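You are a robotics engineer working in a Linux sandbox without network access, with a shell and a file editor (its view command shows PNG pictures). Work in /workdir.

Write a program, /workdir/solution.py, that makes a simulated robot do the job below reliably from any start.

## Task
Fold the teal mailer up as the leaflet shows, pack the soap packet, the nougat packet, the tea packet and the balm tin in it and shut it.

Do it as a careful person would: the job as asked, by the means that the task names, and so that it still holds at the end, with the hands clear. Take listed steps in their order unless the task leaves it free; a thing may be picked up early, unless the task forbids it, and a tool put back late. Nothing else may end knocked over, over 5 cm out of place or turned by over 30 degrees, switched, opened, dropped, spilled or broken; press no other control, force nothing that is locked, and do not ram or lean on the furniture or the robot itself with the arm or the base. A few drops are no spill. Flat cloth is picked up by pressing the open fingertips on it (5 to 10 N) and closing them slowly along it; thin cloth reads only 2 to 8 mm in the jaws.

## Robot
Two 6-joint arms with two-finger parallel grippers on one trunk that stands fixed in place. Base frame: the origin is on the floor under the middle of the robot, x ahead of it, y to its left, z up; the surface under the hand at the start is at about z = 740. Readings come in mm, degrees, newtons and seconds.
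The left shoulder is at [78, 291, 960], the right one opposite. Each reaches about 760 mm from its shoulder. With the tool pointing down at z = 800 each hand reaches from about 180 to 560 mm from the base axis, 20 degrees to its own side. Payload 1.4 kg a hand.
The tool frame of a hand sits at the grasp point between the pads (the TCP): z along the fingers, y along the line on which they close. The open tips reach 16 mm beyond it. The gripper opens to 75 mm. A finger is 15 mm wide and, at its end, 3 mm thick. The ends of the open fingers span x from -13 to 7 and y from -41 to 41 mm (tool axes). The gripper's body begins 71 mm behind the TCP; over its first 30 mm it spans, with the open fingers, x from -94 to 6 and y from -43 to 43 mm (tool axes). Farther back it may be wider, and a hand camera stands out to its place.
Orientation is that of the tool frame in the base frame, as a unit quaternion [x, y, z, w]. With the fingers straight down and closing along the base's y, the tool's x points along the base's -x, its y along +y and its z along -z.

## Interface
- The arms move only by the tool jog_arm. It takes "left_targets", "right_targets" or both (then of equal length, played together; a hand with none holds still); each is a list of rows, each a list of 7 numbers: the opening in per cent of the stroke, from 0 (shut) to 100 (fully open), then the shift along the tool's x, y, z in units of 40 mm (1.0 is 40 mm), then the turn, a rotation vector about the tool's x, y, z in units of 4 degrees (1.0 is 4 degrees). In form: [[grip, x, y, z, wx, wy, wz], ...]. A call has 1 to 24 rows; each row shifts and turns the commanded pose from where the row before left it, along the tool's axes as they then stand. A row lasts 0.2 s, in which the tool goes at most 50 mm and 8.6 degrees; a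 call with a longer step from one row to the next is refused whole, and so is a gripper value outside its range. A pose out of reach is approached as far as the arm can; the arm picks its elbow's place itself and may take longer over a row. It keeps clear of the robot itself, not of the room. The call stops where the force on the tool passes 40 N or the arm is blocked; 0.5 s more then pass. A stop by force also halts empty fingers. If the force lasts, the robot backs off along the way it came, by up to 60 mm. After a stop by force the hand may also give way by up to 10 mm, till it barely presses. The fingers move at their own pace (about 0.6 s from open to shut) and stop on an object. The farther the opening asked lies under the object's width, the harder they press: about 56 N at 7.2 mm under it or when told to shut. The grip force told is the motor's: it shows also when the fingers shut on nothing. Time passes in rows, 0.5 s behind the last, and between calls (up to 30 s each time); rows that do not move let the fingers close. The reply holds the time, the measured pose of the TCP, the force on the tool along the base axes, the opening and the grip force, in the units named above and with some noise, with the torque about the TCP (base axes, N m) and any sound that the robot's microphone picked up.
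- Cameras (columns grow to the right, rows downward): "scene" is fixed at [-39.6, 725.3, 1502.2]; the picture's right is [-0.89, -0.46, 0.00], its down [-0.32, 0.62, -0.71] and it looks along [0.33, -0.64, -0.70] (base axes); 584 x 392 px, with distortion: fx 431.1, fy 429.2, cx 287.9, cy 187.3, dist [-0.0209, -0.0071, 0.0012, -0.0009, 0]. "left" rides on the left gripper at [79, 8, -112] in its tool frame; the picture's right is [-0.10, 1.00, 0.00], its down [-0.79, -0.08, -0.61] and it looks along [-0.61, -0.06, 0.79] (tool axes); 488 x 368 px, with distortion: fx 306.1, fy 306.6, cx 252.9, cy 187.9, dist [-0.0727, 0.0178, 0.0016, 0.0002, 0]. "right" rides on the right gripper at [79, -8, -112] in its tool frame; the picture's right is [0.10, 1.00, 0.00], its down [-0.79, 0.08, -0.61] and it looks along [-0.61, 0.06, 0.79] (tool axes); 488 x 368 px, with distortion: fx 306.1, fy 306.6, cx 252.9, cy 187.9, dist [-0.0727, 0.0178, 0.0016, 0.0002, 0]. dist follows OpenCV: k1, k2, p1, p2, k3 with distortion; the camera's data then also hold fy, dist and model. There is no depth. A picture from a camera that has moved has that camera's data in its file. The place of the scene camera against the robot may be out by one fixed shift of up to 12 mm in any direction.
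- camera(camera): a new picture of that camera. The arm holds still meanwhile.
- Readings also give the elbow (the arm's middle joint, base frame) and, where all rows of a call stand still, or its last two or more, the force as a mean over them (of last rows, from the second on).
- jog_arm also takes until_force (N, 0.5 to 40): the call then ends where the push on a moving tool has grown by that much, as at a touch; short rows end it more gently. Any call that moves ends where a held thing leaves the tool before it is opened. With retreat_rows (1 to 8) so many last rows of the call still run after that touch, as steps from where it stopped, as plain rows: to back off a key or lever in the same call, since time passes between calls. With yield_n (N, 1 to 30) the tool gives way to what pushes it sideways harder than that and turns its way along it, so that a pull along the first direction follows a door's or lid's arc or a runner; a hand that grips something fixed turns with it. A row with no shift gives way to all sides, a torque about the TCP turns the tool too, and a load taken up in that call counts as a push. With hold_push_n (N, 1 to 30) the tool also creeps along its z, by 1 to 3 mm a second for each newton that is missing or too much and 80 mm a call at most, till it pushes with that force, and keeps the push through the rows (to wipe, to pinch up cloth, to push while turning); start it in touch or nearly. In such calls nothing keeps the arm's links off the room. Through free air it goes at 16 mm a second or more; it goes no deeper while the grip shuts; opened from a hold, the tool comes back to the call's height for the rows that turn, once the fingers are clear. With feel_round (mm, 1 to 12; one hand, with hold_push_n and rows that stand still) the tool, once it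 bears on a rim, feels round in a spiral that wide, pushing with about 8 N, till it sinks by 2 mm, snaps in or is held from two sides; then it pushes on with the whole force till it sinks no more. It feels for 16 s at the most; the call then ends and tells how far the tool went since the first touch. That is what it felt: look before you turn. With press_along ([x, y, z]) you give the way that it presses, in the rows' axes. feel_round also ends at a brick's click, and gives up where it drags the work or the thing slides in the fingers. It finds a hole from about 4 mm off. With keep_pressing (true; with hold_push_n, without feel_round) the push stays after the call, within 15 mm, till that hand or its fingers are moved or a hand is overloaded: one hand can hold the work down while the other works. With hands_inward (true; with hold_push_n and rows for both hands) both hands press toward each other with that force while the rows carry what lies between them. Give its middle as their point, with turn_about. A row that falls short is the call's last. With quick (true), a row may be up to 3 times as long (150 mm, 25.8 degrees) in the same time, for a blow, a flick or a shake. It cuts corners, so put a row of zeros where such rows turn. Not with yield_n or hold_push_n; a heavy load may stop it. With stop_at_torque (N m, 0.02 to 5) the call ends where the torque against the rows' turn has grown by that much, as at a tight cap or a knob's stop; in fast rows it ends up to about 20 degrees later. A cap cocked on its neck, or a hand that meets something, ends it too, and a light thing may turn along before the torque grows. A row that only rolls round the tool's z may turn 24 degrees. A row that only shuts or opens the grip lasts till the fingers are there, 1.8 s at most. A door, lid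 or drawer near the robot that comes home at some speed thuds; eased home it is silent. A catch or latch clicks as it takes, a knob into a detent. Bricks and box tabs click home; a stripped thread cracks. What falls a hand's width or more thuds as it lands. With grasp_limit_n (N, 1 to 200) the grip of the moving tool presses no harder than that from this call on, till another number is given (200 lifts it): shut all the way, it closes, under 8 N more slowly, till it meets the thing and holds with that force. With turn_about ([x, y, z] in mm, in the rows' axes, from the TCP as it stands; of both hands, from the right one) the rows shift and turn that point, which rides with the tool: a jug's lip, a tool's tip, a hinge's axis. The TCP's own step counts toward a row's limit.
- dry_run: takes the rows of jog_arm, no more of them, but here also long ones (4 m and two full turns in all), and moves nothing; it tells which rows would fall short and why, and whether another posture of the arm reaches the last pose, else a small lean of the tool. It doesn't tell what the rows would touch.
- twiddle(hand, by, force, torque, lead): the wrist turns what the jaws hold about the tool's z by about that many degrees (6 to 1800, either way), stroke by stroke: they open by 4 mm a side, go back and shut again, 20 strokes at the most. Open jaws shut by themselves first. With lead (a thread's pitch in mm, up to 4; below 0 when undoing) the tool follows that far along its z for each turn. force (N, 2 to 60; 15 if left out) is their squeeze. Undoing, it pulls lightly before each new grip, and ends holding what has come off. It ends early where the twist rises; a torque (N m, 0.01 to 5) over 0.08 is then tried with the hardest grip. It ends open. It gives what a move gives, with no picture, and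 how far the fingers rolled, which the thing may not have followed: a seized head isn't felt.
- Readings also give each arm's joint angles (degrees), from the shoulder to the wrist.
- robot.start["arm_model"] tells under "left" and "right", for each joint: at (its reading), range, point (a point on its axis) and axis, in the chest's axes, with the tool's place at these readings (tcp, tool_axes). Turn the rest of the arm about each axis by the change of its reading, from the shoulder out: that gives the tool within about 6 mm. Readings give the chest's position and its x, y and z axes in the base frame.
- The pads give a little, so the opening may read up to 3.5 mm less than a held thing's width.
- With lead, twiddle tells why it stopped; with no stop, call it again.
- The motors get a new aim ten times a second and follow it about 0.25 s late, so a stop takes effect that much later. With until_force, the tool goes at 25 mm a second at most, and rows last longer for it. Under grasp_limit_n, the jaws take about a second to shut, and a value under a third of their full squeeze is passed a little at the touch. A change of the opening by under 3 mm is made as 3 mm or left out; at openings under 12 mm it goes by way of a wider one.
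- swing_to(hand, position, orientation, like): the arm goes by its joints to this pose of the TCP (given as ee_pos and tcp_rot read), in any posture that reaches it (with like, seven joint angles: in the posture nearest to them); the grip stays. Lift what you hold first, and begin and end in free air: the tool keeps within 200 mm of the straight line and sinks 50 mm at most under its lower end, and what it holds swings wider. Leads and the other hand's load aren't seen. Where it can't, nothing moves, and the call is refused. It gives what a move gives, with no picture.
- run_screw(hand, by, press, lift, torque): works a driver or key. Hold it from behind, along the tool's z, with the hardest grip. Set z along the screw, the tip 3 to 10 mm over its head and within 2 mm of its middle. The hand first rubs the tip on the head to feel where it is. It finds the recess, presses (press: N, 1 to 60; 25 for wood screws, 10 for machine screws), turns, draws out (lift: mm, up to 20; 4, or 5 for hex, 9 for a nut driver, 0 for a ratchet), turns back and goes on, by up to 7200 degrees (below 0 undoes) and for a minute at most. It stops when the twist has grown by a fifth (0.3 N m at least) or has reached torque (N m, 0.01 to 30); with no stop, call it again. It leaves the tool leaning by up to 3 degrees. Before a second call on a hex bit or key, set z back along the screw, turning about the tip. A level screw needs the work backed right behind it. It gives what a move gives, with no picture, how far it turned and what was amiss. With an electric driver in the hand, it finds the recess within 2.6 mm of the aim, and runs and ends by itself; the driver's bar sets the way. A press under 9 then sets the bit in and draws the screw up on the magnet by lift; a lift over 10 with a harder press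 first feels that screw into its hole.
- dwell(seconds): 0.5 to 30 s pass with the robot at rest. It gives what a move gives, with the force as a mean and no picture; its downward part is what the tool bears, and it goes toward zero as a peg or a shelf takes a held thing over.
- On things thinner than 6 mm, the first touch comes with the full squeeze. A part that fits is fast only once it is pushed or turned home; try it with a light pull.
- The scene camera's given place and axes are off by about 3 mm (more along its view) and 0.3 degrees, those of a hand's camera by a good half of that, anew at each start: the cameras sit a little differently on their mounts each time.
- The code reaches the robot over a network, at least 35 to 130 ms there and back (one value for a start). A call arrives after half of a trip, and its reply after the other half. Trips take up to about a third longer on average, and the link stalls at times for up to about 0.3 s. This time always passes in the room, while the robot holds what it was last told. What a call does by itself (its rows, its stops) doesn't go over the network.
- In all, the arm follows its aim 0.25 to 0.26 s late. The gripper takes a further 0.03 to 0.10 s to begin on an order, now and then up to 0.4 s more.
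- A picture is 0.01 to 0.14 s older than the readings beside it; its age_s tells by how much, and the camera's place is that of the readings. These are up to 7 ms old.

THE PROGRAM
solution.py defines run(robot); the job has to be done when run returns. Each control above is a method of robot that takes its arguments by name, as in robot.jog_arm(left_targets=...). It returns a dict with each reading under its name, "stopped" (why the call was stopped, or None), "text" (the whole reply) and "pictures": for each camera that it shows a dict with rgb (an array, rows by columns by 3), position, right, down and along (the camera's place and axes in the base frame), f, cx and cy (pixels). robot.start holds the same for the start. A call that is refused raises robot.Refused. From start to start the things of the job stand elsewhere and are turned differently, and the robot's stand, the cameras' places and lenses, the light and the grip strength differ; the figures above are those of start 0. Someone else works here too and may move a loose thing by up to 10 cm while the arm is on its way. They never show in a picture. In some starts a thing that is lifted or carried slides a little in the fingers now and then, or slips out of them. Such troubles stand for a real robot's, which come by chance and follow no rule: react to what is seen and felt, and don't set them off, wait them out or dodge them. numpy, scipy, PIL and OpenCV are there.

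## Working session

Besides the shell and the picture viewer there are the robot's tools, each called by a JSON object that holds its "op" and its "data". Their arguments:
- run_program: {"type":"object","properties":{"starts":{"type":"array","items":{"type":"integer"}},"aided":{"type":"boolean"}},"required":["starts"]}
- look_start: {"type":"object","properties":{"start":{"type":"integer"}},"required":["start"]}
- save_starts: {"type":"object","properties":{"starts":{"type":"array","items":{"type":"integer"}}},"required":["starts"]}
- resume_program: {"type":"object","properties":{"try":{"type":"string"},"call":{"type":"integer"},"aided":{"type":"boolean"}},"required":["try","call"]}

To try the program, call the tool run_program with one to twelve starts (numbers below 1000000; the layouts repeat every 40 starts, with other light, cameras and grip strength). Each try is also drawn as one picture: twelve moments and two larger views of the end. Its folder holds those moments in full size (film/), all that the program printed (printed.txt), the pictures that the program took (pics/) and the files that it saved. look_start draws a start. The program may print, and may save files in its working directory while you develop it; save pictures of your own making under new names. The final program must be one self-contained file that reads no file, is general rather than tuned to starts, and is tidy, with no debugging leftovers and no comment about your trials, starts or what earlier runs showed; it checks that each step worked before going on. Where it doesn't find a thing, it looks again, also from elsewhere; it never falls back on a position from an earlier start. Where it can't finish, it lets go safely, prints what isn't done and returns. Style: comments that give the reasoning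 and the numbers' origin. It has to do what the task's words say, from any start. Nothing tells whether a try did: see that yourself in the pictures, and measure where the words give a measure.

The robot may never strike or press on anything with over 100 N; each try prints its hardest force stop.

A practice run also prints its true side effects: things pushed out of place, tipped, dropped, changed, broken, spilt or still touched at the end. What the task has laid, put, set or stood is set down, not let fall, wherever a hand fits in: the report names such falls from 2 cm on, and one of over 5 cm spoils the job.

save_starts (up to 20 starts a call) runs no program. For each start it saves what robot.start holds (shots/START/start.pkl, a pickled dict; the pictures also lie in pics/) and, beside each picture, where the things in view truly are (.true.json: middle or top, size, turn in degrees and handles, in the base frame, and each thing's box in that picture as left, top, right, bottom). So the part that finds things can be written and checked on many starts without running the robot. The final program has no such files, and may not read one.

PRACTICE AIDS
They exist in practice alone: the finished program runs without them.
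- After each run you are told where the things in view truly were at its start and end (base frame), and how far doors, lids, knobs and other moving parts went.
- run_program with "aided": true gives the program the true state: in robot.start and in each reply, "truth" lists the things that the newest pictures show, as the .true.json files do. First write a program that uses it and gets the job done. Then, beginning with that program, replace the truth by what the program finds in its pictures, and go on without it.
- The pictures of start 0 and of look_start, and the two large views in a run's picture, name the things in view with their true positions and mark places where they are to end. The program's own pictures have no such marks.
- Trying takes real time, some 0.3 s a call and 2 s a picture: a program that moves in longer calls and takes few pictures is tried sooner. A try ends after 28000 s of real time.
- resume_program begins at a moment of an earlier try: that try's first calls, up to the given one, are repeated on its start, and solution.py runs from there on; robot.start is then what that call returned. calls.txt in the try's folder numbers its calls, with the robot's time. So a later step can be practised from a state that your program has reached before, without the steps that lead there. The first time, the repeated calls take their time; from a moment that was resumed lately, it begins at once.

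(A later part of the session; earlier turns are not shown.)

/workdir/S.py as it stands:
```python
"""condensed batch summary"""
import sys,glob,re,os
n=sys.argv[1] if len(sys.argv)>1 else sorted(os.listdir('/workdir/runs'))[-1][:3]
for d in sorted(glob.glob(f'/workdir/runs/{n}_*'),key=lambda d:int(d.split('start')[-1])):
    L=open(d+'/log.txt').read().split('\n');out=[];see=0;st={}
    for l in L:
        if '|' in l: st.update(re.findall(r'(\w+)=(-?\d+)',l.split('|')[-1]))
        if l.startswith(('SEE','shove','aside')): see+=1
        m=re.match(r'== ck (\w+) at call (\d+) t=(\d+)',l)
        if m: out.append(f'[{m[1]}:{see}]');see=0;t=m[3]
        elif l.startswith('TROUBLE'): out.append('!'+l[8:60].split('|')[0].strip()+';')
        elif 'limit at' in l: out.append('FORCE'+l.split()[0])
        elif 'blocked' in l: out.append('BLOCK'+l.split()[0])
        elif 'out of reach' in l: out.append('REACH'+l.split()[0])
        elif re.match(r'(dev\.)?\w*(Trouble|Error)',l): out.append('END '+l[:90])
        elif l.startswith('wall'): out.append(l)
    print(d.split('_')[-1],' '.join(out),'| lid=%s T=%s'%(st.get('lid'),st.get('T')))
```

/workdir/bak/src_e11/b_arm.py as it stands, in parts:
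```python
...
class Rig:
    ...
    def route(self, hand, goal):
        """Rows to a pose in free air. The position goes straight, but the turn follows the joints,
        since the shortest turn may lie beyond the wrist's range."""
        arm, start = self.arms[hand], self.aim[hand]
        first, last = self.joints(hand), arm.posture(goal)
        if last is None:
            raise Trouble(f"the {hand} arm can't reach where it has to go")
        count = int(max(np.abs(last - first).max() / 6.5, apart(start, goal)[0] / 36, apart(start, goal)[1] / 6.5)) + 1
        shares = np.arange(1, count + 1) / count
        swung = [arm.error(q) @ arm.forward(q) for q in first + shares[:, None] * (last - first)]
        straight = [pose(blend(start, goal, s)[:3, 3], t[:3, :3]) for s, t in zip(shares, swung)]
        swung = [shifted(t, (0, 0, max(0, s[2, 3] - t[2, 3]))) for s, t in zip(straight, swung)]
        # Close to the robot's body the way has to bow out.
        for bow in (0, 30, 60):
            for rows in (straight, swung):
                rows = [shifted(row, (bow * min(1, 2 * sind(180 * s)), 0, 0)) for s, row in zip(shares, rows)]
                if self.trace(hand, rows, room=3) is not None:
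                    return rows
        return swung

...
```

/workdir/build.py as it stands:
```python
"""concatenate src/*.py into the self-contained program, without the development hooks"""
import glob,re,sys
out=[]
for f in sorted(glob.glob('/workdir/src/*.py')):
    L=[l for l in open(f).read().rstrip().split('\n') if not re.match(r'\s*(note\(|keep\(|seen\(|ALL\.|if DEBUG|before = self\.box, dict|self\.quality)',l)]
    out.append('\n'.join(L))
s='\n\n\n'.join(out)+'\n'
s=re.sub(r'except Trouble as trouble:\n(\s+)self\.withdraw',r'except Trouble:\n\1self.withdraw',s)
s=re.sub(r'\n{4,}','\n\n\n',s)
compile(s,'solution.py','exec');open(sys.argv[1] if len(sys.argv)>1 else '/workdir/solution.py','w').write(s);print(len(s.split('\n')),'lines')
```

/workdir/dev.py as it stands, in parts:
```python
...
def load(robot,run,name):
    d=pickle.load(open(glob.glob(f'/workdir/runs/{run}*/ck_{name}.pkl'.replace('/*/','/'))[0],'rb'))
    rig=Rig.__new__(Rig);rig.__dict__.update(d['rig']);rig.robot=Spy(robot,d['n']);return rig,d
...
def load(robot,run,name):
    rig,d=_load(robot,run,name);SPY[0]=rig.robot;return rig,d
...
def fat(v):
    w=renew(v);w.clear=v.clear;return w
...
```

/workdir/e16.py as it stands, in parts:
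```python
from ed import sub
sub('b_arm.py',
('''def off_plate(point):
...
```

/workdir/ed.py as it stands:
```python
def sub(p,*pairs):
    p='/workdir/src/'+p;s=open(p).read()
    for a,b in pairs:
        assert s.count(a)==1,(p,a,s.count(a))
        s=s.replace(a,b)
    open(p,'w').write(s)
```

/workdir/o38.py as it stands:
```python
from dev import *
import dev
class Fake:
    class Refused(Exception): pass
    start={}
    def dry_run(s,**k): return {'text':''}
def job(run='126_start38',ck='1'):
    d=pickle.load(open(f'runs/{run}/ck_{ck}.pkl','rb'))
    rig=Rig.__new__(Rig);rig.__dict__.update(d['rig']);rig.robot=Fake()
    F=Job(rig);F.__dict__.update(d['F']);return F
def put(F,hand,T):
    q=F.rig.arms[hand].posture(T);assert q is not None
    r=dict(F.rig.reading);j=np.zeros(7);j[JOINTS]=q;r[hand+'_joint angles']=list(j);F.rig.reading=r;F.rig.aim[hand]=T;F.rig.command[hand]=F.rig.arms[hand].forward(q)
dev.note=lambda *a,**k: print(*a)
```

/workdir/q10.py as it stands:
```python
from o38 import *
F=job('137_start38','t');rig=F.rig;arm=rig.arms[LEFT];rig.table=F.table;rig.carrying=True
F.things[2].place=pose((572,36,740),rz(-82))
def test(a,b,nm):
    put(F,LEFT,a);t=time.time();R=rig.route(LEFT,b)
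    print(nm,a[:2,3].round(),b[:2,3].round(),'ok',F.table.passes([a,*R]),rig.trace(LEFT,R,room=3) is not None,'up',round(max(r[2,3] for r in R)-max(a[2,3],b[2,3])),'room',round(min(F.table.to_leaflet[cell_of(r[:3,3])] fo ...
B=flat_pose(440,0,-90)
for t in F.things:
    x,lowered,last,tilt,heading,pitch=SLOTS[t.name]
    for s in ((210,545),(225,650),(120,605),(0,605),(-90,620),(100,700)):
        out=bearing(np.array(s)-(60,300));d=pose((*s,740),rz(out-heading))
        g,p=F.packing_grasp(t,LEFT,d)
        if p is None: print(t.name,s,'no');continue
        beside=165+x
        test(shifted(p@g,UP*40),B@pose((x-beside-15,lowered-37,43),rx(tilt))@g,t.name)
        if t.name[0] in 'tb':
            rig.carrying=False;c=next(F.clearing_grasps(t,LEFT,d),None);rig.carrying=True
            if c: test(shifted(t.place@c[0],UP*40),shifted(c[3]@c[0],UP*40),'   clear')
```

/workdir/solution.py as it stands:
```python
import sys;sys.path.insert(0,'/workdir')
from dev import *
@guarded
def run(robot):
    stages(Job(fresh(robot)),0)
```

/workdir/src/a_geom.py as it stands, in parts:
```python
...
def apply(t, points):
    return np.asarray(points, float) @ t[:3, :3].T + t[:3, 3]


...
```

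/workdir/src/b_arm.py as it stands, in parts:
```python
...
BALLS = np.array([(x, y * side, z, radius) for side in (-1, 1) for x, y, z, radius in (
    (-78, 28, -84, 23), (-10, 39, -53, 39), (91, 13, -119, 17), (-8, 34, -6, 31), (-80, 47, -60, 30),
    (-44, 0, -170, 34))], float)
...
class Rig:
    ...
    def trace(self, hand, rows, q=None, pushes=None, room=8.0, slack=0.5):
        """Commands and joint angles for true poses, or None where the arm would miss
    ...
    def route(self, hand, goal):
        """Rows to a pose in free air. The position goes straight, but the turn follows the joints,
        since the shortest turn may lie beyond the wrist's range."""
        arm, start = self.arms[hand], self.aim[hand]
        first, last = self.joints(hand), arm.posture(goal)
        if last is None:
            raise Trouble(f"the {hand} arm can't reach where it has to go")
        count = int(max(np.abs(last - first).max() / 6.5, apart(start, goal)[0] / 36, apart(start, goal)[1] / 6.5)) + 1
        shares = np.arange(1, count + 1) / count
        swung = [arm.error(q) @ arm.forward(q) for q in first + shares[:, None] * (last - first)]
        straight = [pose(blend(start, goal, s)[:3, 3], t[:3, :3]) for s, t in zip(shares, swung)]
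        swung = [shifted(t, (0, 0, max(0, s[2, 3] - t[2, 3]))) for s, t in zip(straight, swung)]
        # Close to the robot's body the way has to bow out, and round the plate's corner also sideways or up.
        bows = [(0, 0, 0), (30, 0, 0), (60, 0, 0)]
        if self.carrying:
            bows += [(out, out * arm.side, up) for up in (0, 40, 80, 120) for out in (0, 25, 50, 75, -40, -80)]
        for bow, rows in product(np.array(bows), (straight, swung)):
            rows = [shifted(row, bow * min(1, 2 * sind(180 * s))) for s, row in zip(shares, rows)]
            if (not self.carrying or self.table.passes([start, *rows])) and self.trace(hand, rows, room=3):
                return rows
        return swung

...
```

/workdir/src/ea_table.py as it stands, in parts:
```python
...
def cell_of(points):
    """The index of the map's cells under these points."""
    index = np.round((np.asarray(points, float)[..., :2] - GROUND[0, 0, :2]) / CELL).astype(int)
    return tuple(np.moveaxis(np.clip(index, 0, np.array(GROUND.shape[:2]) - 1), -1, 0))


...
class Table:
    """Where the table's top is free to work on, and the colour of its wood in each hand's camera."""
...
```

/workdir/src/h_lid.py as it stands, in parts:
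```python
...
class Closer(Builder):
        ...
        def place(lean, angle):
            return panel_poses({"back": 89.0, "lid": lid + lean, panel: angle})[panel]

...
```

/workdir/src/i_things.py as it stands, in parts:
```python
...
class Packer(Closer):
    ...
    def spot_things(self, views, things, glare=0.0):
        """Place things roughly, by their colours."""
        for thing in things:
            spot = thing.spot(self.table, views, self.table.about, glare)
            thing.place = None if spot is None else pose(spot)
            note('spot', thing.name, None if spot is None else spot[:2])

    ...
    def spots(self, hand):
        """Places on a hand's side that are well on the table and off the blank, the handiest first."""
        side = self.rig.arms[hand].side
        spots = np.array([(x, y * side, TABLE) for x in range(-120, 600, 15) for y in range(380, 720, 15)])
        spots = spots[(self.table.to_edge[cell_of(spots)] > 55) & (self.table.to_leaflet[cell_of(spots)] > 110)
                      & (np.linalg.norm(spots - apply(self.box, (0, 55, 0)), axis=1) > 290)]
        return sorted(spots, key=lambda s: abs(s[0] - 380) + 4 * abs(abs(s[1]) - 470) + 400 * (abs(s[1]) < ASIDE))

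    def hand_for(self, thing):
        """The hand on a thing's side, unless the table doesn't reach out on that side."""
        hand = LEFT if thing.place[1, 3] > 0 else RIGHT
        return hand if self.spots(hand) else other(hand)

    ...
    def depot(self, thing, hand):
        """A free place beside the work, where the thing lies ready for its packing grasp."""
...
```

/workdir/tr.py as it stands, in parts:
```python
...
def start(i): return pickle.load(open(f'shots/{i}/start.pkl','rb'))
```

{"op": "run_program", "data": {"starts": [78,118], "aided": true}}

```text
start 78: the program ran to its end; ended at 1926 s after 1118 calls; force stops 0; side effects: none; picture: runs/141_start78/film.png
truly, at the start (base frame, mm): teal mailer middle [313.0, 206.0, 741.0], turned 41.0 degrees; soap packet middle [112.0, 465.0, 751.0], turned 17.0 degrees; teal mailer inside top [310.0, 209.0, 743.0], turned 41.0 degrees; nougat packet middle [37.0, 517.0, 750.0], turned -113.0 degrees; tea packet middle [579.0, 1.0, 751.0], turned -85.0 degrees; balm tin middle [266.0, -37.0, 751.0], turned 133.0 degrees; teal mailer left front ear middle [277.0, 64.0, 741.0], turned to -0.0 degrees (shut 90.0, open 0.0); teal mailer left wall top middle [192.0, 102.0, 741.0], turned to 0.0 degrees (shut 90.0, open 0.0); teal mailer left inner wall middle [168.0, 81.0, 741.0], turned to 0.0 degrees (shut 90.0, open 0.0); teal mailer left outer wall middle [216.0, 123.0, 741.0], turned to -0.0 degrees (shut 90.0, open 0.0); teal mailer front wall middle [368.0, 142.0, 741.0], turned to 0.0 degrees (shut 90.0, open 0.0); teal mailer left back ear middle [167.0, 192.0, 741.0], turned to 0.0 degrees (shut 90.0, open 0.0); teal mailer tuck flap middle [149.0, 395.0, 741.0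], turned to -0.0 degrees (shut 90.0, open 0.0); teal mailer back wall middle [256.0, 271.0, 741.0], turned to -0.0 degrees (shut 90.0, open 0.0); teal mailer right lid wing middle [283.0, 406.0, 741.0], turned to 0.0 degrees (shut 90.0, open 0.0); teal mailer lid middle [202.0, 335.0, 741.0], turned to -0.0 degrees (shut 90.0, open 0.0)
truly, at the end (base frame, mm): teal mailer right wall top middle [449.0, -106.0, 799.0], turned to 93.4 degrees (shut 90.0, open 0.0); teal mailer left wall top middle [463.0, 83.0, 800.0], turned to 90.4 degrees (shut 90.0, open 0.0); teal mailer right lid wing middle [449.0, -92.0, 779.0], turned to 107.3 degrees (shut 90.0, open 0.0); teal mailer right outer wall middle [448.0, -110.0, 771.0], turned to 89.5 degrees (shut 90.0, open 0.0); teal mailer left lid wing middle [461.0, 71.0, 778.0], turned to 102.2 degrees (shut 90.0, open 0.0); teal mailer left outer wall middle [463.0, 87.0, 771.0], turned to 89.5 degrees (shut 90.0, open 0.0); teal mailer right inner wall middle [449.0, -103.0, 771.0], turned to 85.9 degrees (shut 90.0, open 0.0); teal mailer left inner wall middle [462.0, 80.0, 771.0], turned to 88.8 degrees (shut 90.0, open 0.0); teal mailer tuck flap middle [402.0, -8.0, 773.0], turned to 90.2 degrees (shut 90.0, open 0.0); teal mailer front wall middle [399.0, -7.0, 770.0], turned to 89.1 degrees (shut 90.0, open 0.0); teal mailer lid middle [456.0, -12.0, 799.0], turned to 89.4 degrees (shut 90.0, open 0.0); teal mailer back wall middle [511.0, -16.0, 771.0], turned to 91.2 degrees (shut 90.0, open 0.0); leaflet middle [522.0, 494.0, 873.0], turned -45.0 degrees
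truly, parts that move: teal mailer left front ear turns from 90 (shut) to 0 (open) degrees: -0 at the start, -11.8 to 135.1 on the way, 89.5 at the end; teal mailer left wall top turns from 90 (shut) to 0 (open) degrees: 0 at the start, -0.4 to 98.5 on the way, 90.4 at the end; teal mailer left inner wall turns from 90 (shut) to 0 (open) degrees: 0 at the start, 0 to 105 on the way, 88.8 at the end; teal mailer left outer wall turns from 90 (shut) to 0 (open) degrees: -0 at the start, -0 to 90.2 on the way, 89.5 at the end; teal mailer front wall turns from 90 (shut) to 0 (open) degrees: 0 at the start, 0 to 140.4 on the way, 89.1 at the end; teal mailer left back ear turns from 90 (shut) to 0 (open) degrees: 0 at the start, -13.1 to 161.7 on the way, 89.5 at the end; teal mailer tuck flap turns from 90 (shut) to 0 (open) degrees: -0 at the start, -0.1 to 115.9 on the way, 90.2 at the end; teal mailer back wall turns from 90 (shut) to 0 (open) degrees: -0 at the start, -0 to 141.1 on the way, 91.2 at the end

start 118: the program ran to its end; ended at 1834 s after 1094 calls; force stops 0; side effects: none; picture: runs/141_start118/film.png
truly, at the start (base frame, mm): teal mailer middle [313.0, 206.0, 741.0], turned 41.0 degrees; teal mailer inside top [310.0, 209.0, 743.0], turned 41.0 degrees; tea packet middle [579.0, 1.0, 751.0], turned -85.0 degrees; balm tin middle [266.0, -37.0, 751.0], turned 133.0 degrees; teal mailer left front ear middle [277.0, 64.0, 741.0], turned to -0.0 degrees (shut 90.0, open 0.0); teal mailer left wall top middle [192.0, 102.0, 741.0], turned to 0.0 degrees (shut 90.0, open 0.0); teal mailer left outer wall middle [216.0, 123.0, 741.0], turned to -0.0 degrees (shut 90.0, open 0.0); teal mailer left inner wall middle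 [168.0, 81.0, 741.0], turned to 0.0 degrees (shut 90.0, open 0.0); teal mailer right lid wing middle [283.0, 406.0, 741.0], turned to 0.0 degrees (shut 90.0, open 0.0); teal mailer right back ear middle [348.0, 349.0, 741.0], turned to 0.0 degrees (shut 90.0, open 0.0); teal mailer front wall middle [368.0, 142.0, 741.0], turned to 0.0 degrees (shut 90.0, open 0.0); teal mailer lid middle [202.0, 335.0, 741.0], turned to -0.0 degrees (shut 90.0, open 0.0); teal mailer back wall middle [256.0, 271.0, 741.0], turned to -0.0 degrees (shut 90.0, open 0.0); teal mailer right outer wall middle [409.0, 290.0, 741.0], turned to -0.0 degrees (shut 90.0, open 0.0); teal mailer left back ear middle [167.0, 192.0, 741.0], turned to 0.0 degrees (shut 90.0, open 0.0); teal mailer right wall top middle [433.0, 311.0, 741.0], turned to 0.0 degrees (shut 90.0, open 0.0)
truly, at the end (base frame, mm): teal mailer right wall top middle [449.0, -117.0, 799.0], turned to 93.4 degrees (shut 90.0, open 0.0); teal mailer left wall top middle [472.0, 72.0, 800.0], turned to 85.3 degrees (shut 90.0, open 0.0); teal mailer right lid wing middle [450.0, -103.0, 778.0], turned to 106.0 degrees (shut 90.0, open 0.0); teal mailer right outer wall middle [448.0, -121.0, 771.0], turned to 89.5 degrees (shut 90.0, open 0.0); teal mailer right inner wall middle [449.0, -113.0, 771.0], turned to 85.8 degrees (shut 90.0, open 0.0); teal mailer left lid wing middle [470.0, 59.0, 778.0], turned to 103.0 degrees (shut 90.0, open 0.0); teal mailer left outer wall middle [472.0, 75.0, 771.0], turned to 89.5 degrees (shut 90.0, open 0.0); teal mailer left inner wall middle [471.0, 68.0, 772.0], turned to 93.9 degrees (shut 90.0, open 0.0); teal mailer tuck flap middle [407.0, -16.0, 772.0], turned to 89.9 degrees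 (shut 90.0, open 0.0); teal mailer lid middle [460.0, -23.0, 799.0], turned to 89.7 degrees (shut 90.0, open 0.0); teal mailer front wall middle [404.0, -16.0, 770.0], turned to 89.1 degrees (shut 90.0, open 0.0); teal mailer back wall middle [516.0, -29.0, 771.0], turned to 91.3 degrees (shut 90.0, open 0.0); leaflet middle [522.0, 494.0, 873.0], turned -45.0 degrees
truly, parts that move: teal mailer left front ear turns from 90 (shut) to 0 (open) degrees: -0 at the start, -18.1 to 152.8 on the way, 89.5 at the end; teal mailer left wall top turns from 90 (shut) to 0 (open) degrees: 0 at the start, -0.2 to 98.9 on the way, 85.3 at the end; teal mailer left outer wall turns from 90 (shut) to 0 (open) degrees: -0 at the start, -0.1 to 90.4 on the way, 89.5 at the end; teal mailer left inner wall turns from 90 (shut) to 0 (open) degrees: 0 at the start, -0.1 to 109.1 on the way, 93.9 at the end; teal mailer right lid wing turns from 90 (shut) to 0 (open) degrees: 0 at the start, -0.1 to 172 on the way, 106 at the end; teal mailer right back ear turns from 90 (shut) to 0 (open) degrees: 0 at the start, -12.8 to 124 on the way, 89.5 at the end; teal mailer front wall turns from 90 (shut) to 0 (open) degrees: 0 at the start, 0 to 142.7 on the way, 89.1 at the end; teal mailer lid turns from 90 (shut) to 0 (open) degrees: -0 at the start, -6.2 to 90.8 on the way, 89.7 at the end
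```

```bash
cd /workdir; python S.py 141; for s in 78 118; do grep -n -E "TROUBLE|LOST|stopped|short:|inside|laid" runs/141_start$s/log.txt | cut -c1-150; done
```

```text
start78 [1:0] [2:4] [3:5] [4:0] [5:3] [6:1] [7:3] [8:2] [9:2] [10:3] [11:5] [12:2] [13:4] wall 2165 | lid=90 T=90
start118 [1:0] !the jaws missed the balm tin; REACH#165 [2:5] [3:4] [4:0] [5:3] [6:1] [7:3] [8:2] [9:2] [10:3] REACH#778 REACH#780 [11:5] [12:2] [13:3] wall 2058 | lid=91 T=89
14:   #100 left hand would fall short: row 17 (row 17: the arm would meet the robot's body; short by 8.0 mm and 0.0 degrees; another posture of the ar
172:inside [63, 11, 0, 0] | #765 F=89 B=89
176:  laid [ 1.  -0.1  1.7] 29.0 | #788 
181:  laid [ 0.5 -0.2  0.3] 58.0 | #822 
186:  laid [-0.2 -0.2 -0.2] 44.4 | #858 
191:  laid [0.2 0.  1.2] 59.1 | #891 
194:inside [2405, 1724, 1901, 722] | #918 
231:   #1077 stopped: stopped in row 1 (left hand): the held thing left the tool; the commanded pose is now the measured one
232:   #1087 stopped: stopped in row 3 (left hand): the held thing left the tool; the commanded pose is now the measured one
14:   #101 left hand would fall short: row 17 (row 17: the arm would meet the robot's body; short by 9.0 mm and 0.0 degrees; another posture of the ar
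26:TROUBLE the jaws missed the balm tin | #145 
171:inside [15, 8, 0, 0] | #763 F=89 B=89 li=94
177:  laid [ 0.8 -0.3  1.6] 29.0 | #788 
182:  laid [0.5 0.4 0.9] 57.9 | #823 
187:  laid [ 2.7 -1.9  4.9] 44.0 | #856 
192:  laid [ 1.6 -0.7  2.9] 59.3 | #890 
195:inside [2335, 1622, 1882, 666] | #917 
230:   #1063 stopped: stopped in row 2 (left hand): the held thing left the tool; the commanded pose is now the measured one
```

View /workdir/runs/141_start78/film.png

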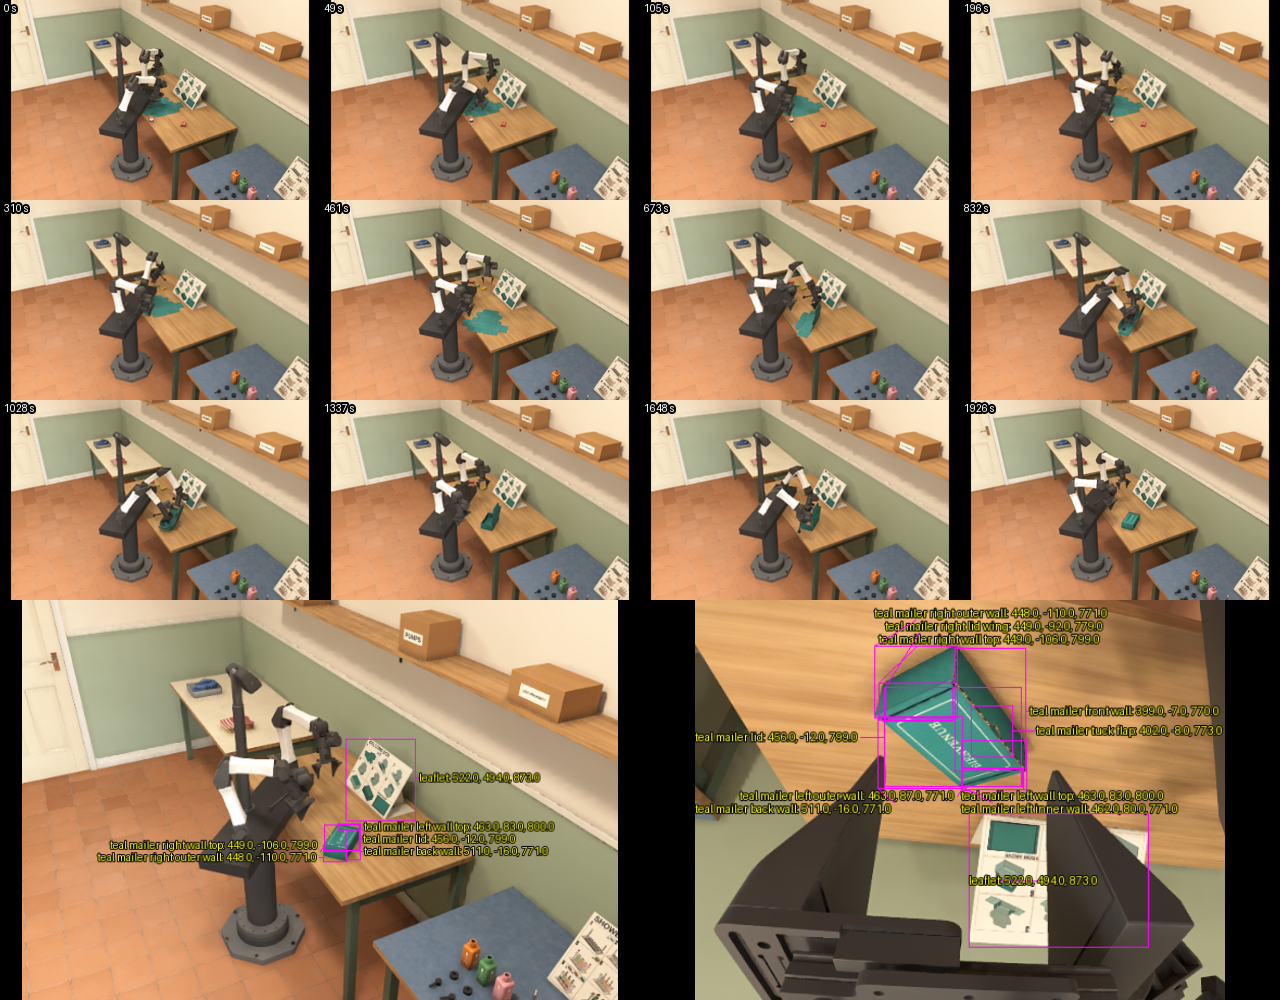

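```bash
cd /workdir && sed -n 22,40p runs/141_start118/log.txt | cut -c1-190; sed -n 172,176p runs/141_start118/log.txt | cut -c1-220
cat > q12.py <<'EOT'
from o38 import *
import re
from multiprocessing import Pool
dev.note=lambda *a,**k:None
def one(f):
    d=pickle.load(open(f,'rb'));F=job();F.box=d['B'];V=[fat(v) for v in d['V']][:8];F.table=Table(V,apply(d['B'],(0,55,0)))
    fl=[bool(F.table.top[cell_of((80,540*s))]) for s in (1,-1)]
    F.spot_things(V,F.things);o=[]
    for t in sorted([t for t in F.things if t.place is not None],key=lambda t:-abs(t.place[1,3])):
        h=F.hand_for(t);own=(t.place[1,3]>0)==(h==LEFT)
        try: t.place=F.depot(t,h);o.append(('' if own else 'X')+'%d,%d'%tuple(t.place[:2,3]))
        except Trouble: o.append('NONE')
    return f[5:-11],fl if any(fl) else '',[len(F.spots(h)) for h in HANDS],' '.join(o)
if __name__=='__main__':
    cv2.setNumThreads(1);L={}
    for f in sorted(glob.glob('runs/*/survey.pkl')):
        if int(f[5:8])>=81: L.setdefault(int(re.search(r'start(\d+)',f)[1])%40,[]).append(f)
    with Pool(2) as p: R=p.map(one,[f for n in sorted(L) for f in L[n][-2:]],1)
    for r in R: print(*r)
EOT
OMP_NUM_THREADS=1 OPENBLAS_NUM_THREADS=1 python q12.py
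```

```text
  see balm tin [265. -33.] err [-0.6  4.4] 0  0.96  | #136 
aside balm tin 270 0 15 0 to [-90. 605.] | #137 
  see balm tin [264. -33.] err [-1.6  4. ] 0  0.96  | #140 
  grip 45 0.0 39.2 [ 1.4 -1.5  0.2] | #145 
TROUBLE the jaws missed the balm tin | #145 
  see balm tin [343. -50.] err [2.  6.4] 0  0.95  | #154 
aside balm tin 0 0 15 0 to [-90. 605.] | #155 
  see balm tin [345. -47.] err [4. 9.] 0  0.97  | #158 
  grip 45 44.3 6.2 [ 0.   0.6 -0.2] | #163 
   #165 left hand out of reach, approached as far as the arm can: row 12 (row 12: the arm would meet the robot's body; short by 8.0 mm and 0.0 degrees)
  see balm tin [-96. 604.] err [-29.6  -8. ] 0  0.93  | #176 
  see tea packet [577.  17.] err [-2. 16.] 2  0.96  | #181 
aside tea packet 180 0 42 0 to [180. 710.] | #182 
  see tea packet [576.  18.] err [-2.6 17. ] -1  0.89  | #185 
  grip 44 43.5 7.5 [-0.   2.  -2.6] | #192 
  see tea packet [182. 711.] err [-32.   3.] 1  0.96  | #202 
== ck 2 at call 203 t=344
blank [301. 216.] 43 0.89 | #208 
shove left [-146.5  -80.     0.    40. ] | #208 
  see nougat packet [164. 605.] err [-30.    2.4] 3  0.95  | #766 
  see nougat packet [165. 603.] err [-29.   0.] 2  0.96  | #770 
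  grip 30 29.1 10.6 [-1.9 -0.7 -2.1] | #776 
   #778 left hand out of reach, approached as far as the arm can: row 6 (row 6: the arm would meet the robot's body; short by 4.0 mm and 1.0 degrees)
   #780 left hand out of reach, approached as far as the arm can: row 1 (row 1: the arm would meet the robot's body; short by 19.0 mm and 6.0 degrees)
117_start80  [504, 392] 420,470 540,470 375,-470 495,-470
119_start120  [496, 383] 420,470 540,470 375,-470 495,-470
117_start81  [187, 340] 375,-470 495,-470 375,470 495,470
119_start121  [170, 340] 375,-470 495,-470 375,470 495,470
117_start82  [204, 320] 375,-470 375,470 495,-470 495,470
119_start122  [218, 323] 375,-470 375,470 495,-470 495,470
113_start43  [422, 272] 405,485 510,470 375,-470 495,-470
117_start83  [422, 272] 405,485 510,470 375,-470 495,-470
113_start44  [252, 306] 375,-470 375,470 495,470 495,-470
117_start84  [252, 306] 375,-470 375,470 495,470 495,-470
116_start45  [472, 189] 450,470 375,-470 345,500 495,-470
117_start85  [459, 207] 375,470 495,470 375,-470 495,-470
117_start86  [288, 480] 375,470 375,-470 495,-470 495,470
118_start86  [288, 480] 375,470 375,-470 495,-470 495,470
114_start47  [357, 315] 375,470 495,470 375,-470 495,-470
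117_start87  [374, 330] 375,470 495,470 375,-470 495,-470
118_start88  [408, 510] 375,-470 375,470 495,-470 495,470
119_start128  [392, 476] 375,-470 375,470 495,-470 495,470
115_start49  [244, 513] 375,-470 495,-470 375,470 495,470
117_start89  [244, 513] 375,-470 495,-470 375,470 495,470
113_start50  [224, 644] 360,-470 480,-470 375,470 495,470
117_start90  [192, 511] 360,-470 480,-470 375,470 495,470
113_start51  [450, 316] 375,-470 495,-470 375,470 495,470
117_start91  [450, 316] 375,-470 495,-470 375,470 495,470
118_start92  [170, 323] 375,-470 495,-470 375,470 495,470
119_start132  [170, 330] 375,-470 495,-470 375,470 495,470
118_start93  [231, 405] 375,-470 495,-470 375,470 495,470
119_start133  [231, 394] 375,-470 495,-470 375,470 495,470
118_start94  [238, 182] 390,470 390,-470 510,470 510,-470
119_start134  [238, 182] 390,470 390,-470 510,470 510,-470
118_start95  [420, 510] 375,-470 375,470 495,470 495,-470
119_start135  [336, 408] 375,-470 375,470 495,470 495,-470
118_start96  [231, 441] 375,470 375,-470 495,-470 495,470
119_start136  [231, 441] 375,470 375,-470 495,-470 495,470
118_start97  [288, 554] 390,-470 510,-470 375,470 495,470
119_start137  [288, 555] 390,-470 510,-470 375,470 495,470
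114_start58  [274, 168] 390,-470 375,470 495,470 510,-470
119_start138  [283, 168] 390,-470 375,470 495,470 510,-470
115_start59  [119, 433] 375,-470 375,470 495,-470 495,470
119_start139  [119, 425] 375,-470 375,470 495,-470 495,470
124_start20  [297, 540] 375,-470 495,-470 375,470 495,470
124_start24  [280, 340] 375,-470 375,470 495,470 495,-470
124_start29  [275, 465] 375,-470 495,-470 375,470 495,470
129_start189  [275, 468] 375,-470 495,-470 375,470 495,470
129_start190  [136, 374] 375,-470 495,-470 375,470 495,470
140_start190  [136, 376] 375,-470 495,-470 375,470 495,470
129_start196  [264, 480] 375,-470 495,-470 375,470 495,470
141_start118 [True, False] [349, 0] X180,620 75,635
141_start78 [True, False] [351, 0] X165,620 0,620
```

```bash
cd /workdir && cat > e17.py <<'EOT'
from ed import sub
sub('b_arm.py',
('''        # Close to the robot's body the way has to bow out, and round the plate's corner also sideways or up.
        bows = [(0, 0, 0), (30, 0, 0), (60, 0, 0)]
        if self.carrying:
''','''        # Close to the robot's body the way has to bow out.
        rooms, bows = [3], [(0, 0, 0), (30, 0, 0), (60, 0, 0)]
        if self.carrying:
            # Between the plate's corner and the leaflet it may have to bow sideways or up as well.
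            # BALLS may be out by a centimetre, so a way with more room than that comes first.
            rooms.insert(0, 15)
'''),
('''for bow, rows in product(np.array(bows), (straight, swung)):''','''for room, bow, rows in product(rooms, np.array(bows), (straight, swung)):'''),
('''and self.trace(hand, rows, room=3):''','''and self.trace(hand, rows, room=room):'''))
EOT
python e17.py; python q10.py | grep -v '^aside' | cut -c1-110 | head -40; python build.py; python lint.py; wc -l solution.py; grep -n -E "note\(|DEBUG|ALL\.|keep\(|seen\(|truth|open\(" solution.py; cp solution.py bak/solution_142.py; cp -r src bak/src_142
```

```text
soap packet (210, 545) no
soap packet [222. 644.] [419. 180.] ok True True up 79 room 68 step 62 0.1
soap packet (120, 605) no
soap packet (0, 605) no
soap packet [-87. 614.] [419. 180.] ok True True up 79 room 143 step 44 0.1
soap packet [ 99. 694.] [419. 180.] ok True True up 79 room 105 step 46 0.1
nougat packet (210, 545) no
nougat packet (225, 650) no
nougat packet [119. 602.] [420. 183.] ok True True up 40 room 130 step 21 0.1
nougat packet [  1. 602.] [420. 183.] ok True True up 40 room 160 step 25 0.1
nougat packet [-89. 617.] [420. 183.] ok True True up 40 room 140 step 36 0.1
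nougat packet [100. 697.] [420. 183.] ok True True up 40 room 157 step 30 0.1
tea packet (210, 545) no
tea packet [223. 646.] [387. 180.] ok True True up 39 room 72 step 55 0.0
   clear [571.  42.] [220. 653.] ok True True up 80 room 75 step 61 0.1
tea packet [119. 601.] [387. 180.] ok True True up 39 room 138 step 35 0.1
   clear [568.  35.] [119. 601.] ok True True up 80 room 126 step 42 0.2
tea packet [  1. 601.] [387. 180.] ok True True up 39 room 134 step 39 0.1
   clear [568.  35.] [  1. 601.] ok True True up 40 room 160 step 38 0.2
tea packet [-88. 616.] [387. 180.] ok True True up 39 room 160 step 38 0.1
   clear [571.  42.] [-85. 623.] ok True True up 40 room 138 step 41 0.2
tea packet [100. 696.] [387. 180.] ok True True up 39 room 113 step 38 0.1
   clear [571.  42.] [ 94. 701.] ok True True up 0 room 93 step 35 0.1
balm tin [209. 541.] [382. 180.] ok True True up 0 room 101 step 31 0.0
   clear [268. -46.] [208. 546.] ok True True up 0 room 90 step 31 0.0
balm tin [223. 646.] [382. 180.] ok True True up 39 room 72 step 55 0.0
   clear [268. -46.] [225. 648.] ok True True up 120 room 70 step 45 0.2
balm tin [119. 601.] [382. 180.] ok True True up 39 room 139 step 35 0.1
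   clear [268. -46.] [118. 605.] ok True True up 0 room 126 step 38 0.1
balm tin [  1. 601.] [382. 180.] ok True True up 39 room 134 step 39 0.1
   clear [268. -46.] [  2. 605.] ok True True up 42 room 151 step 40 0.2
balm tin [-88. 616.] [382. 180.] ok True True up 39 room 162 step 38 0.1
   clear [268. -46.] [-88. 621.] ok True True up 120 room 214 step 51 0.2
balm tin [100. 696.] [382. 180.] ok True True up 39 room 113 step 38 0.1
   clear [268. -46.] [ 98. 700.] ok True True up 80 room 132 step 45 0.1
2490 lines
unused ['run']
twice []
2489 solution.py
```

{"op": "run_program", "data": {"starts": [220,221,222,223,224,225,226,227,228,229,230,238]}}

```text
start 220: the program ran to its end; ended at 1798 s after 1041 calls; force stops 0; side effects: none; picture: runs/142_start220/film.png
truly, at the start (base frame, mm): teal mailer middle [337.0, 9.0, 741.0], turned -160.0 degrees; teal mailer inside top [338.0, 6.0, 743.0], turned -160.0 degrees; nougat packet middle [335.0, 251.0, 750.0], turned 55.0 degrees; tea packet middle [352.0, -339.0, 751.0], turned 43.0 degrees; balm tin middle [218.0, -325.0, 751.0], turned -151.0 degrees; teal mailer front wall middle [308.0, 90.0, 741.0], turned to 0.0 degrees (shut 90.0, open 0.0); teal mailer right lid wing middle [293.0, -188.0, 741.0], turned to 0.0 degrees (shut 90.0, open 0.0); teal mailer left front ear middle [421.0, 129.0, 741.0], turned to -0.0 degrees (shut 90.0, open 0.0); teal mailer right back ear middle [253.0, -111.0, 741.0], turned to 0.0 degrees (shut 90.0, open 0.0); teal mailer right front ear middle [195.0, 48.0, 741.0], turned to -0.0 degrees (shut 90.0, open 0.0); teal mailer lid middle [395.0, -150.0, 741.0], turned to -0.0 degrees (shut 90.0, open 0.0); teal mailer back wall middle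 [366.0, -71.0, 741.0], turned to -0.0 degrees (shut 90.0, open 0.0); teal mailer left outer wall middle [457.0, 53.0, 741.0], turned to -0.0 degrees (shut 90.0, open 0.0); teal mailer right outer wall middle [217.0, -34.0, 741.0], turned to -0.0 degrees (shut 90.0, open 0.0); teal mailer tuck flap middle [422.0, -225.0, 741.0], turned to -0.0 degrees (shut 90.0, open 0.0); teal mailer right wall top middle [187.0, -45.0, 741.0], turned to 0.0 degrees (shut 90.0, open 0.0)
truly, at the end (base frame, mm): teal mailer right wall top middle [452.0, -107.0, 799.0], turned to 92.2 degrees (shut 90.0, open 0.0); teal mailer left wall top middle [457.0, 84.0, 800.0], turned to 90.3 degrees (shut 90.0, open 0.0); teal mailer right outer wall middle [452.0, -110.0, 771.0], turned to 89.5 degrees (shut 90.0, open 0.0); teal mailer right lid wing middle [453.0, -94.0, 776.0], turned to 101.8 degrees (shut 90.0, open 0.0); teal mailer right inner wall middle [452.0, -103.0, 771.0], turned to 87.0 degrees (shut 90.0, open 0.0); teal mailer left outer wall middle [457.0, 87.0, 771.0], turned to 89.5 degrees (shut 90.0, open 0.0); teal mailer left lid wing middle [457.0, 71.0, 776.0], turned to 102.2 degrees (shut 90.0, open 0.0); teal mailer left inner wall middle [457.0, 80.0, 771.0], turned to 89.0 degrees (shut 90.0, open 0.0); teal mailer front wall middle [398.0, -10.0, 770.0], turned to 89.3 degrees (shut 90.0, open 0.0); teal mailer tuck flap middle [401.0, -10.0, 769.0], turned to 88.1 degrees (shut 90.0, open 0.0); teal mailer lid middle [455.0, -12.0, 797.0], turned to 91.4 degrees (shut 90.0, open 0.0); teal mailer back wall middle [510.0, -13.0, 771.0], turned to 91.0 degrees (shut 90.0, open 0.0)
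truly, parts that move: teal mailer front wall turns from 90 (shut) to 0 (open) degrees: 0 at the start, 0 to 137.3 on the way, 89.3 at the end; teal mailer right lid wing turns from 90 (shut) to 0 (open) degrees: 0 at the start, 0 to 172 on the way, 101.8 at the end; teal mailer left front ear turns from 90 (shut) to 0 (open) degrees: -0 at the start, -5.2 to 151.5 on the way, 89.5 at the end; teal mailer right back ear turns from 90 (shut) to 0 (open) degrees: 0 at the start, -1.1 to 123.9 on the way, 89.5 at the end; teal mailer right front ear turns from 90 (shut) to 0 (open) degrees: -0 at the start, -5.2 to 132.8 on the way, 89.5 at the end; teal mailer lid turns from 90 (shut) to 0 (open) degrees: -0 at the start, -5.8 to 91.4 on the way, 91.4 at the end; teal mailer back wall turns from 90 (shut) to 0 (open) degrees: -0 at the start, -0 to 134.7 on the way, 91 at the end; teal mailer left outer wall turns from 90 (shut) to 0 (open) degrees: -0 at the start, -0.1 to 90.4 on the way, 89.5 at the end
The mailer is folded, packed and shut.

start 221: the program ran to its end; ended at 1799 s after 1067 calls; force stops 0; side effects: none; picture: runs/142_start221/film.png
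truly, at the start (base frame, mm): teal mailer middle [312.0, 37.0, 741.0], turned -110.0 degrees; soap packet middle [477.0, 374.0, 751.0], turned 61.0 degrees; teal mailer inside top [316.0, 36.0, 743.0], turned -110.0 degrees; nougat packet middle [507.0, 209.0, 750.0], turned -15.0 degrees; tea packet middle [301.0, -285.0, 751.0], turned -85.0 degrees; teal mailer left wall top middle [368.0, 187.0, 741.0], turned to 0.0 degrees (shut 90.0, open 0.0); teal mailer left outer wall middle [356.0, 157.0, 741.0], turned to -0.0 degrees (shut 90.0, open 0.0); teal mailer left inner wall middle [379.0, 217.0, 741.0], turned to 0.0 degrees (shut 90.0, open 0.0); teal mailer left front ear middle [275.0, 179.0, 742.0], turned to 0.0 degrees (shut 90.0, open 0.0); teal mailer left back ear middle [433.0, 120.0, 741.0], turned to 0.0 degrees (shut 90.0, open 0.0); teal mailer right outer wall middle [268.0, -82.0, 741.0], turned to -0.0 degrees (shut 90.0, open 0.0); teal mailer right wall top middle [256.0, -113.0, 741.0], turned to 0.0 degrees (shut 90.0, open 0.0); teal mailer right inner wall middle [245.0, -142.0, 741.0], turned to 0.0 degrees (shut 90.0, open 0.0); teal mailer right front ear middle [191.0, -46.0, 741.0], turned to -0.0 degrees (shut 90.0, open 0.0); teal mailer right back ear middle [349.0, -104.0, 741.0], turned to -0.0 degrees (shut 90.0, open 0.0); teal mailer front wall middle [232.0, 67.0, 741.0], turned to 0.0 degrees (shut 90.0, open 0.0)
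truly, at the end (base frame, mm): teal mailer right wall top middle [452.0, -88.0, 799.0], turned to 93.7 degrees (shut 90.0, open 0.0); teal mailer left wall top middle [454.0, 103.0, 800.0], turned to 87.1 degrees (shut 90.0, open 0.0); teal mailer right outer wall middle [452.0, -91.0, 771.0], turned to 89.5 degrees (shut 90.0, open 0.0); teal mailer right lid wing middle [452.0, -74.0, 778.0], turned to 103.8 degrees (shut 90.0, open 0.0); teal mailer right inner wall middle [452.0, -84.0, 771.0], turned to 85.6 degrees (shut 90.0, open 0.0); teal mailer left lid wing middle [454.0, 90.0, 777.0], turned to 102.3 degrees (shut 90.0, open 0.0); teal mailer left outer wall middle [454.0, 106.0, 771.0], turned to 89.5 degrees (shut 90.0, open 0.0); teal mailer left inner wall middle [454.0, 99.0, 771.0], turned to 92.1 degrees (shut 90.0, open 0.0); teal mailer front wall middle [396.0, 9.0, 770.0], turned to 89.1 degrees (shut 90.0, open 0.0); teal mailer tuck flap middle [399.0, 8.0, 771.0], turned to 89.6 degrees (shut 90.0, open 0.0); teal mailer lid middle [453.0, 8.0, 798.0], turned to 90.0 degrees (shut 90.0, open 0.0); teal mailer back wall middle [509.0, 7.0, 771.0], turned to 91.3 degrees (shut 90.0, open 0.0)
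truly, parts that move: teal mailer left wall top turns from 90 (shut) to 0 (open) degrees: 0 at the start, 0 to 99 on the way, 87.1 at the end; teal mailer left outer wall turns from 90 (shut) to 0 (open) degrees: -0 at the start, -0.1 to 90.4 on the way, 89.5 at the end; teal mailer left inner wall turns from 90 (shut) to 0 (open) degrees: 0 at the start, -0.1 to 110.5 on the way, 92.1 at the end; teal mailer left front ear turns from 90 (shut) to 0 (open) degrees: 0 at the start, -17.4 to 135.3 on the way, 89.5 at the end; teal mailer left back ear turns from 90 (shut) to 0 (open) degrees: 0 at the start, -5.5 to 161 on the way, 89.5 at the end; teal mailer right outer wall turns from 90 (shut) to 0 (open) degrees: -0 at the start, -0.1 to 90.4 on the way, 89.5 at the end; teal mailer right wall top turns from 90 (shut) to 0 (open) degrees: 0 at the start, -0.5 to 98.7 on the way, 93.7 at the end; teal mailer right inner wall turns from 90 (shut) to 0 (open) degrees: 0 at the start, 0 to 110.7 on the way, 85.6 at the end
The mailer is folded, packed and shut.

start 222: the program ran to its end; ended at 2537 s after 1766 calls; force stops 0; side effects: none; picture: runs/142_start222/film.png
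truly, at the start (base frame, mm): teal mailer middle [397.0, -16.0, 741.0], turned -38.0 degrees; soap packet middle [346.0, 228.0, 751.0], turned -148.0 degrees; teal mailer inside top [400.0, -13.0, 743.0], turned -38.0 degrees; nougat packet middle [320.0, 363.0, 750.0], turned 57.0 degrees; tea packet middle [412.0, -386.0, 751.0], turned 150.0 degrees; balm tin middle [427.0, -242.0, 751.0], turned 27.0 degrees; teal mailer left back ear middle [355.0, 124.0, 741.0], turned to 0.0 degrees (shut 90.0, open 0.0); teal mailer left outer wall middle [297.0, 63.0, 741.0], turned to -0.0 degrees (shut 90.0, open 0.0); teal mailer left wall top middle [272.0, 83.0, 741.0], turned to 0.0 degrees (shut 90.0, open 0.0); teal mailer left inner wall middle [247.0, 103.0, 741.0], turned to 0.0 degrees (shut 90.0, open 0.0); teal mailer left lid wing middle [418.0, 185.0, 741.0], turned to 0.0 degrees (shut 90.0, open 0.0); teal mailer left front ear middle [251.0, -8.0, 741.0], turned to -0.0 degrees (shut 90.0, open 0.0); teal mailer back wall middle [450.0, 51.0, 741.0], turned to -0.0 degrees (shut 90.0, open 0.0); teal mailer front wall middle [344.0, -83.0, 741.0], turned to 0.0 degrees (shut 90.0, open 0.0); teal mailer lid middle [502.0, 117.0, 741.0], turned to -0.0 degrees (shut 90.0, open 0.0); teal mailer right front ear middle [439.0, -156.0, 741.0], turned to -0.0 degrees (shut 90.0, open 0.0)
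truly, at the end (base frame, mm): teal mailer middle [578.0, 8.0, 741.0], turned -101.0 degrees; soap packet middle [619.0, 42.0, 754.0], turned -101.0 degrees; teal mailer inside top [582.0, 7.0, 743.0], turned -101.0 degrees; nougat packet middle [606.0, -51.0, 753.0], turned -100.0 degrees; tea packet middle [564.0, -36.0, 754.0], turned 76.0 degrees; balm tin middle [567.0, 56.0, 754.0], turned -111.0 degrees; teal mailer tuck flap middle [528.0, 18.0, 860.0], turned to 61.8 degrees (shut 90.0, open 0.0); teal mailer left lid wing middle [594.0, 89.0, 819.0], turned to 101.7 degrees (shut 90.0, open 0.0); teal mailer left wall top middle [597.0, 102.0, 800.0], turned to 89.3 degrees (shut 90.0, open 0.0); teal mailer right lid wing middle [563.0, -73.0, 819.0], turned to 101.8 degrees (shut 90.0, open 0.0); teal mailer right wall top middle [560.0, -85.0, 799.0], turned to 91.2 degrees (shut 90.0, open 0.0); teal mailer left outer wall middle [597.0, 105.0, 771.0], turned to 89.5 degrees (shut 90.0, open 0.0); teal mailer left inner wall middle [596.0, 98.0, 771.0], turned to 90.0 degrees (shut 90.0, open 0.0); teal mailer right outer wall middle [559.0, -89.0, 771.0], turned to 89.5 degrees (shut 90.0, open 0.0); teal mailer front wall middle [523.0, 19.0, 770.0], turned to 90.5 degrees (shut 90.0, open 0.0); teal mailer right inner wall middle [561.0, -82.0, 771.0], turned to 88.1 degrees (shut 90.0, open 0.0)
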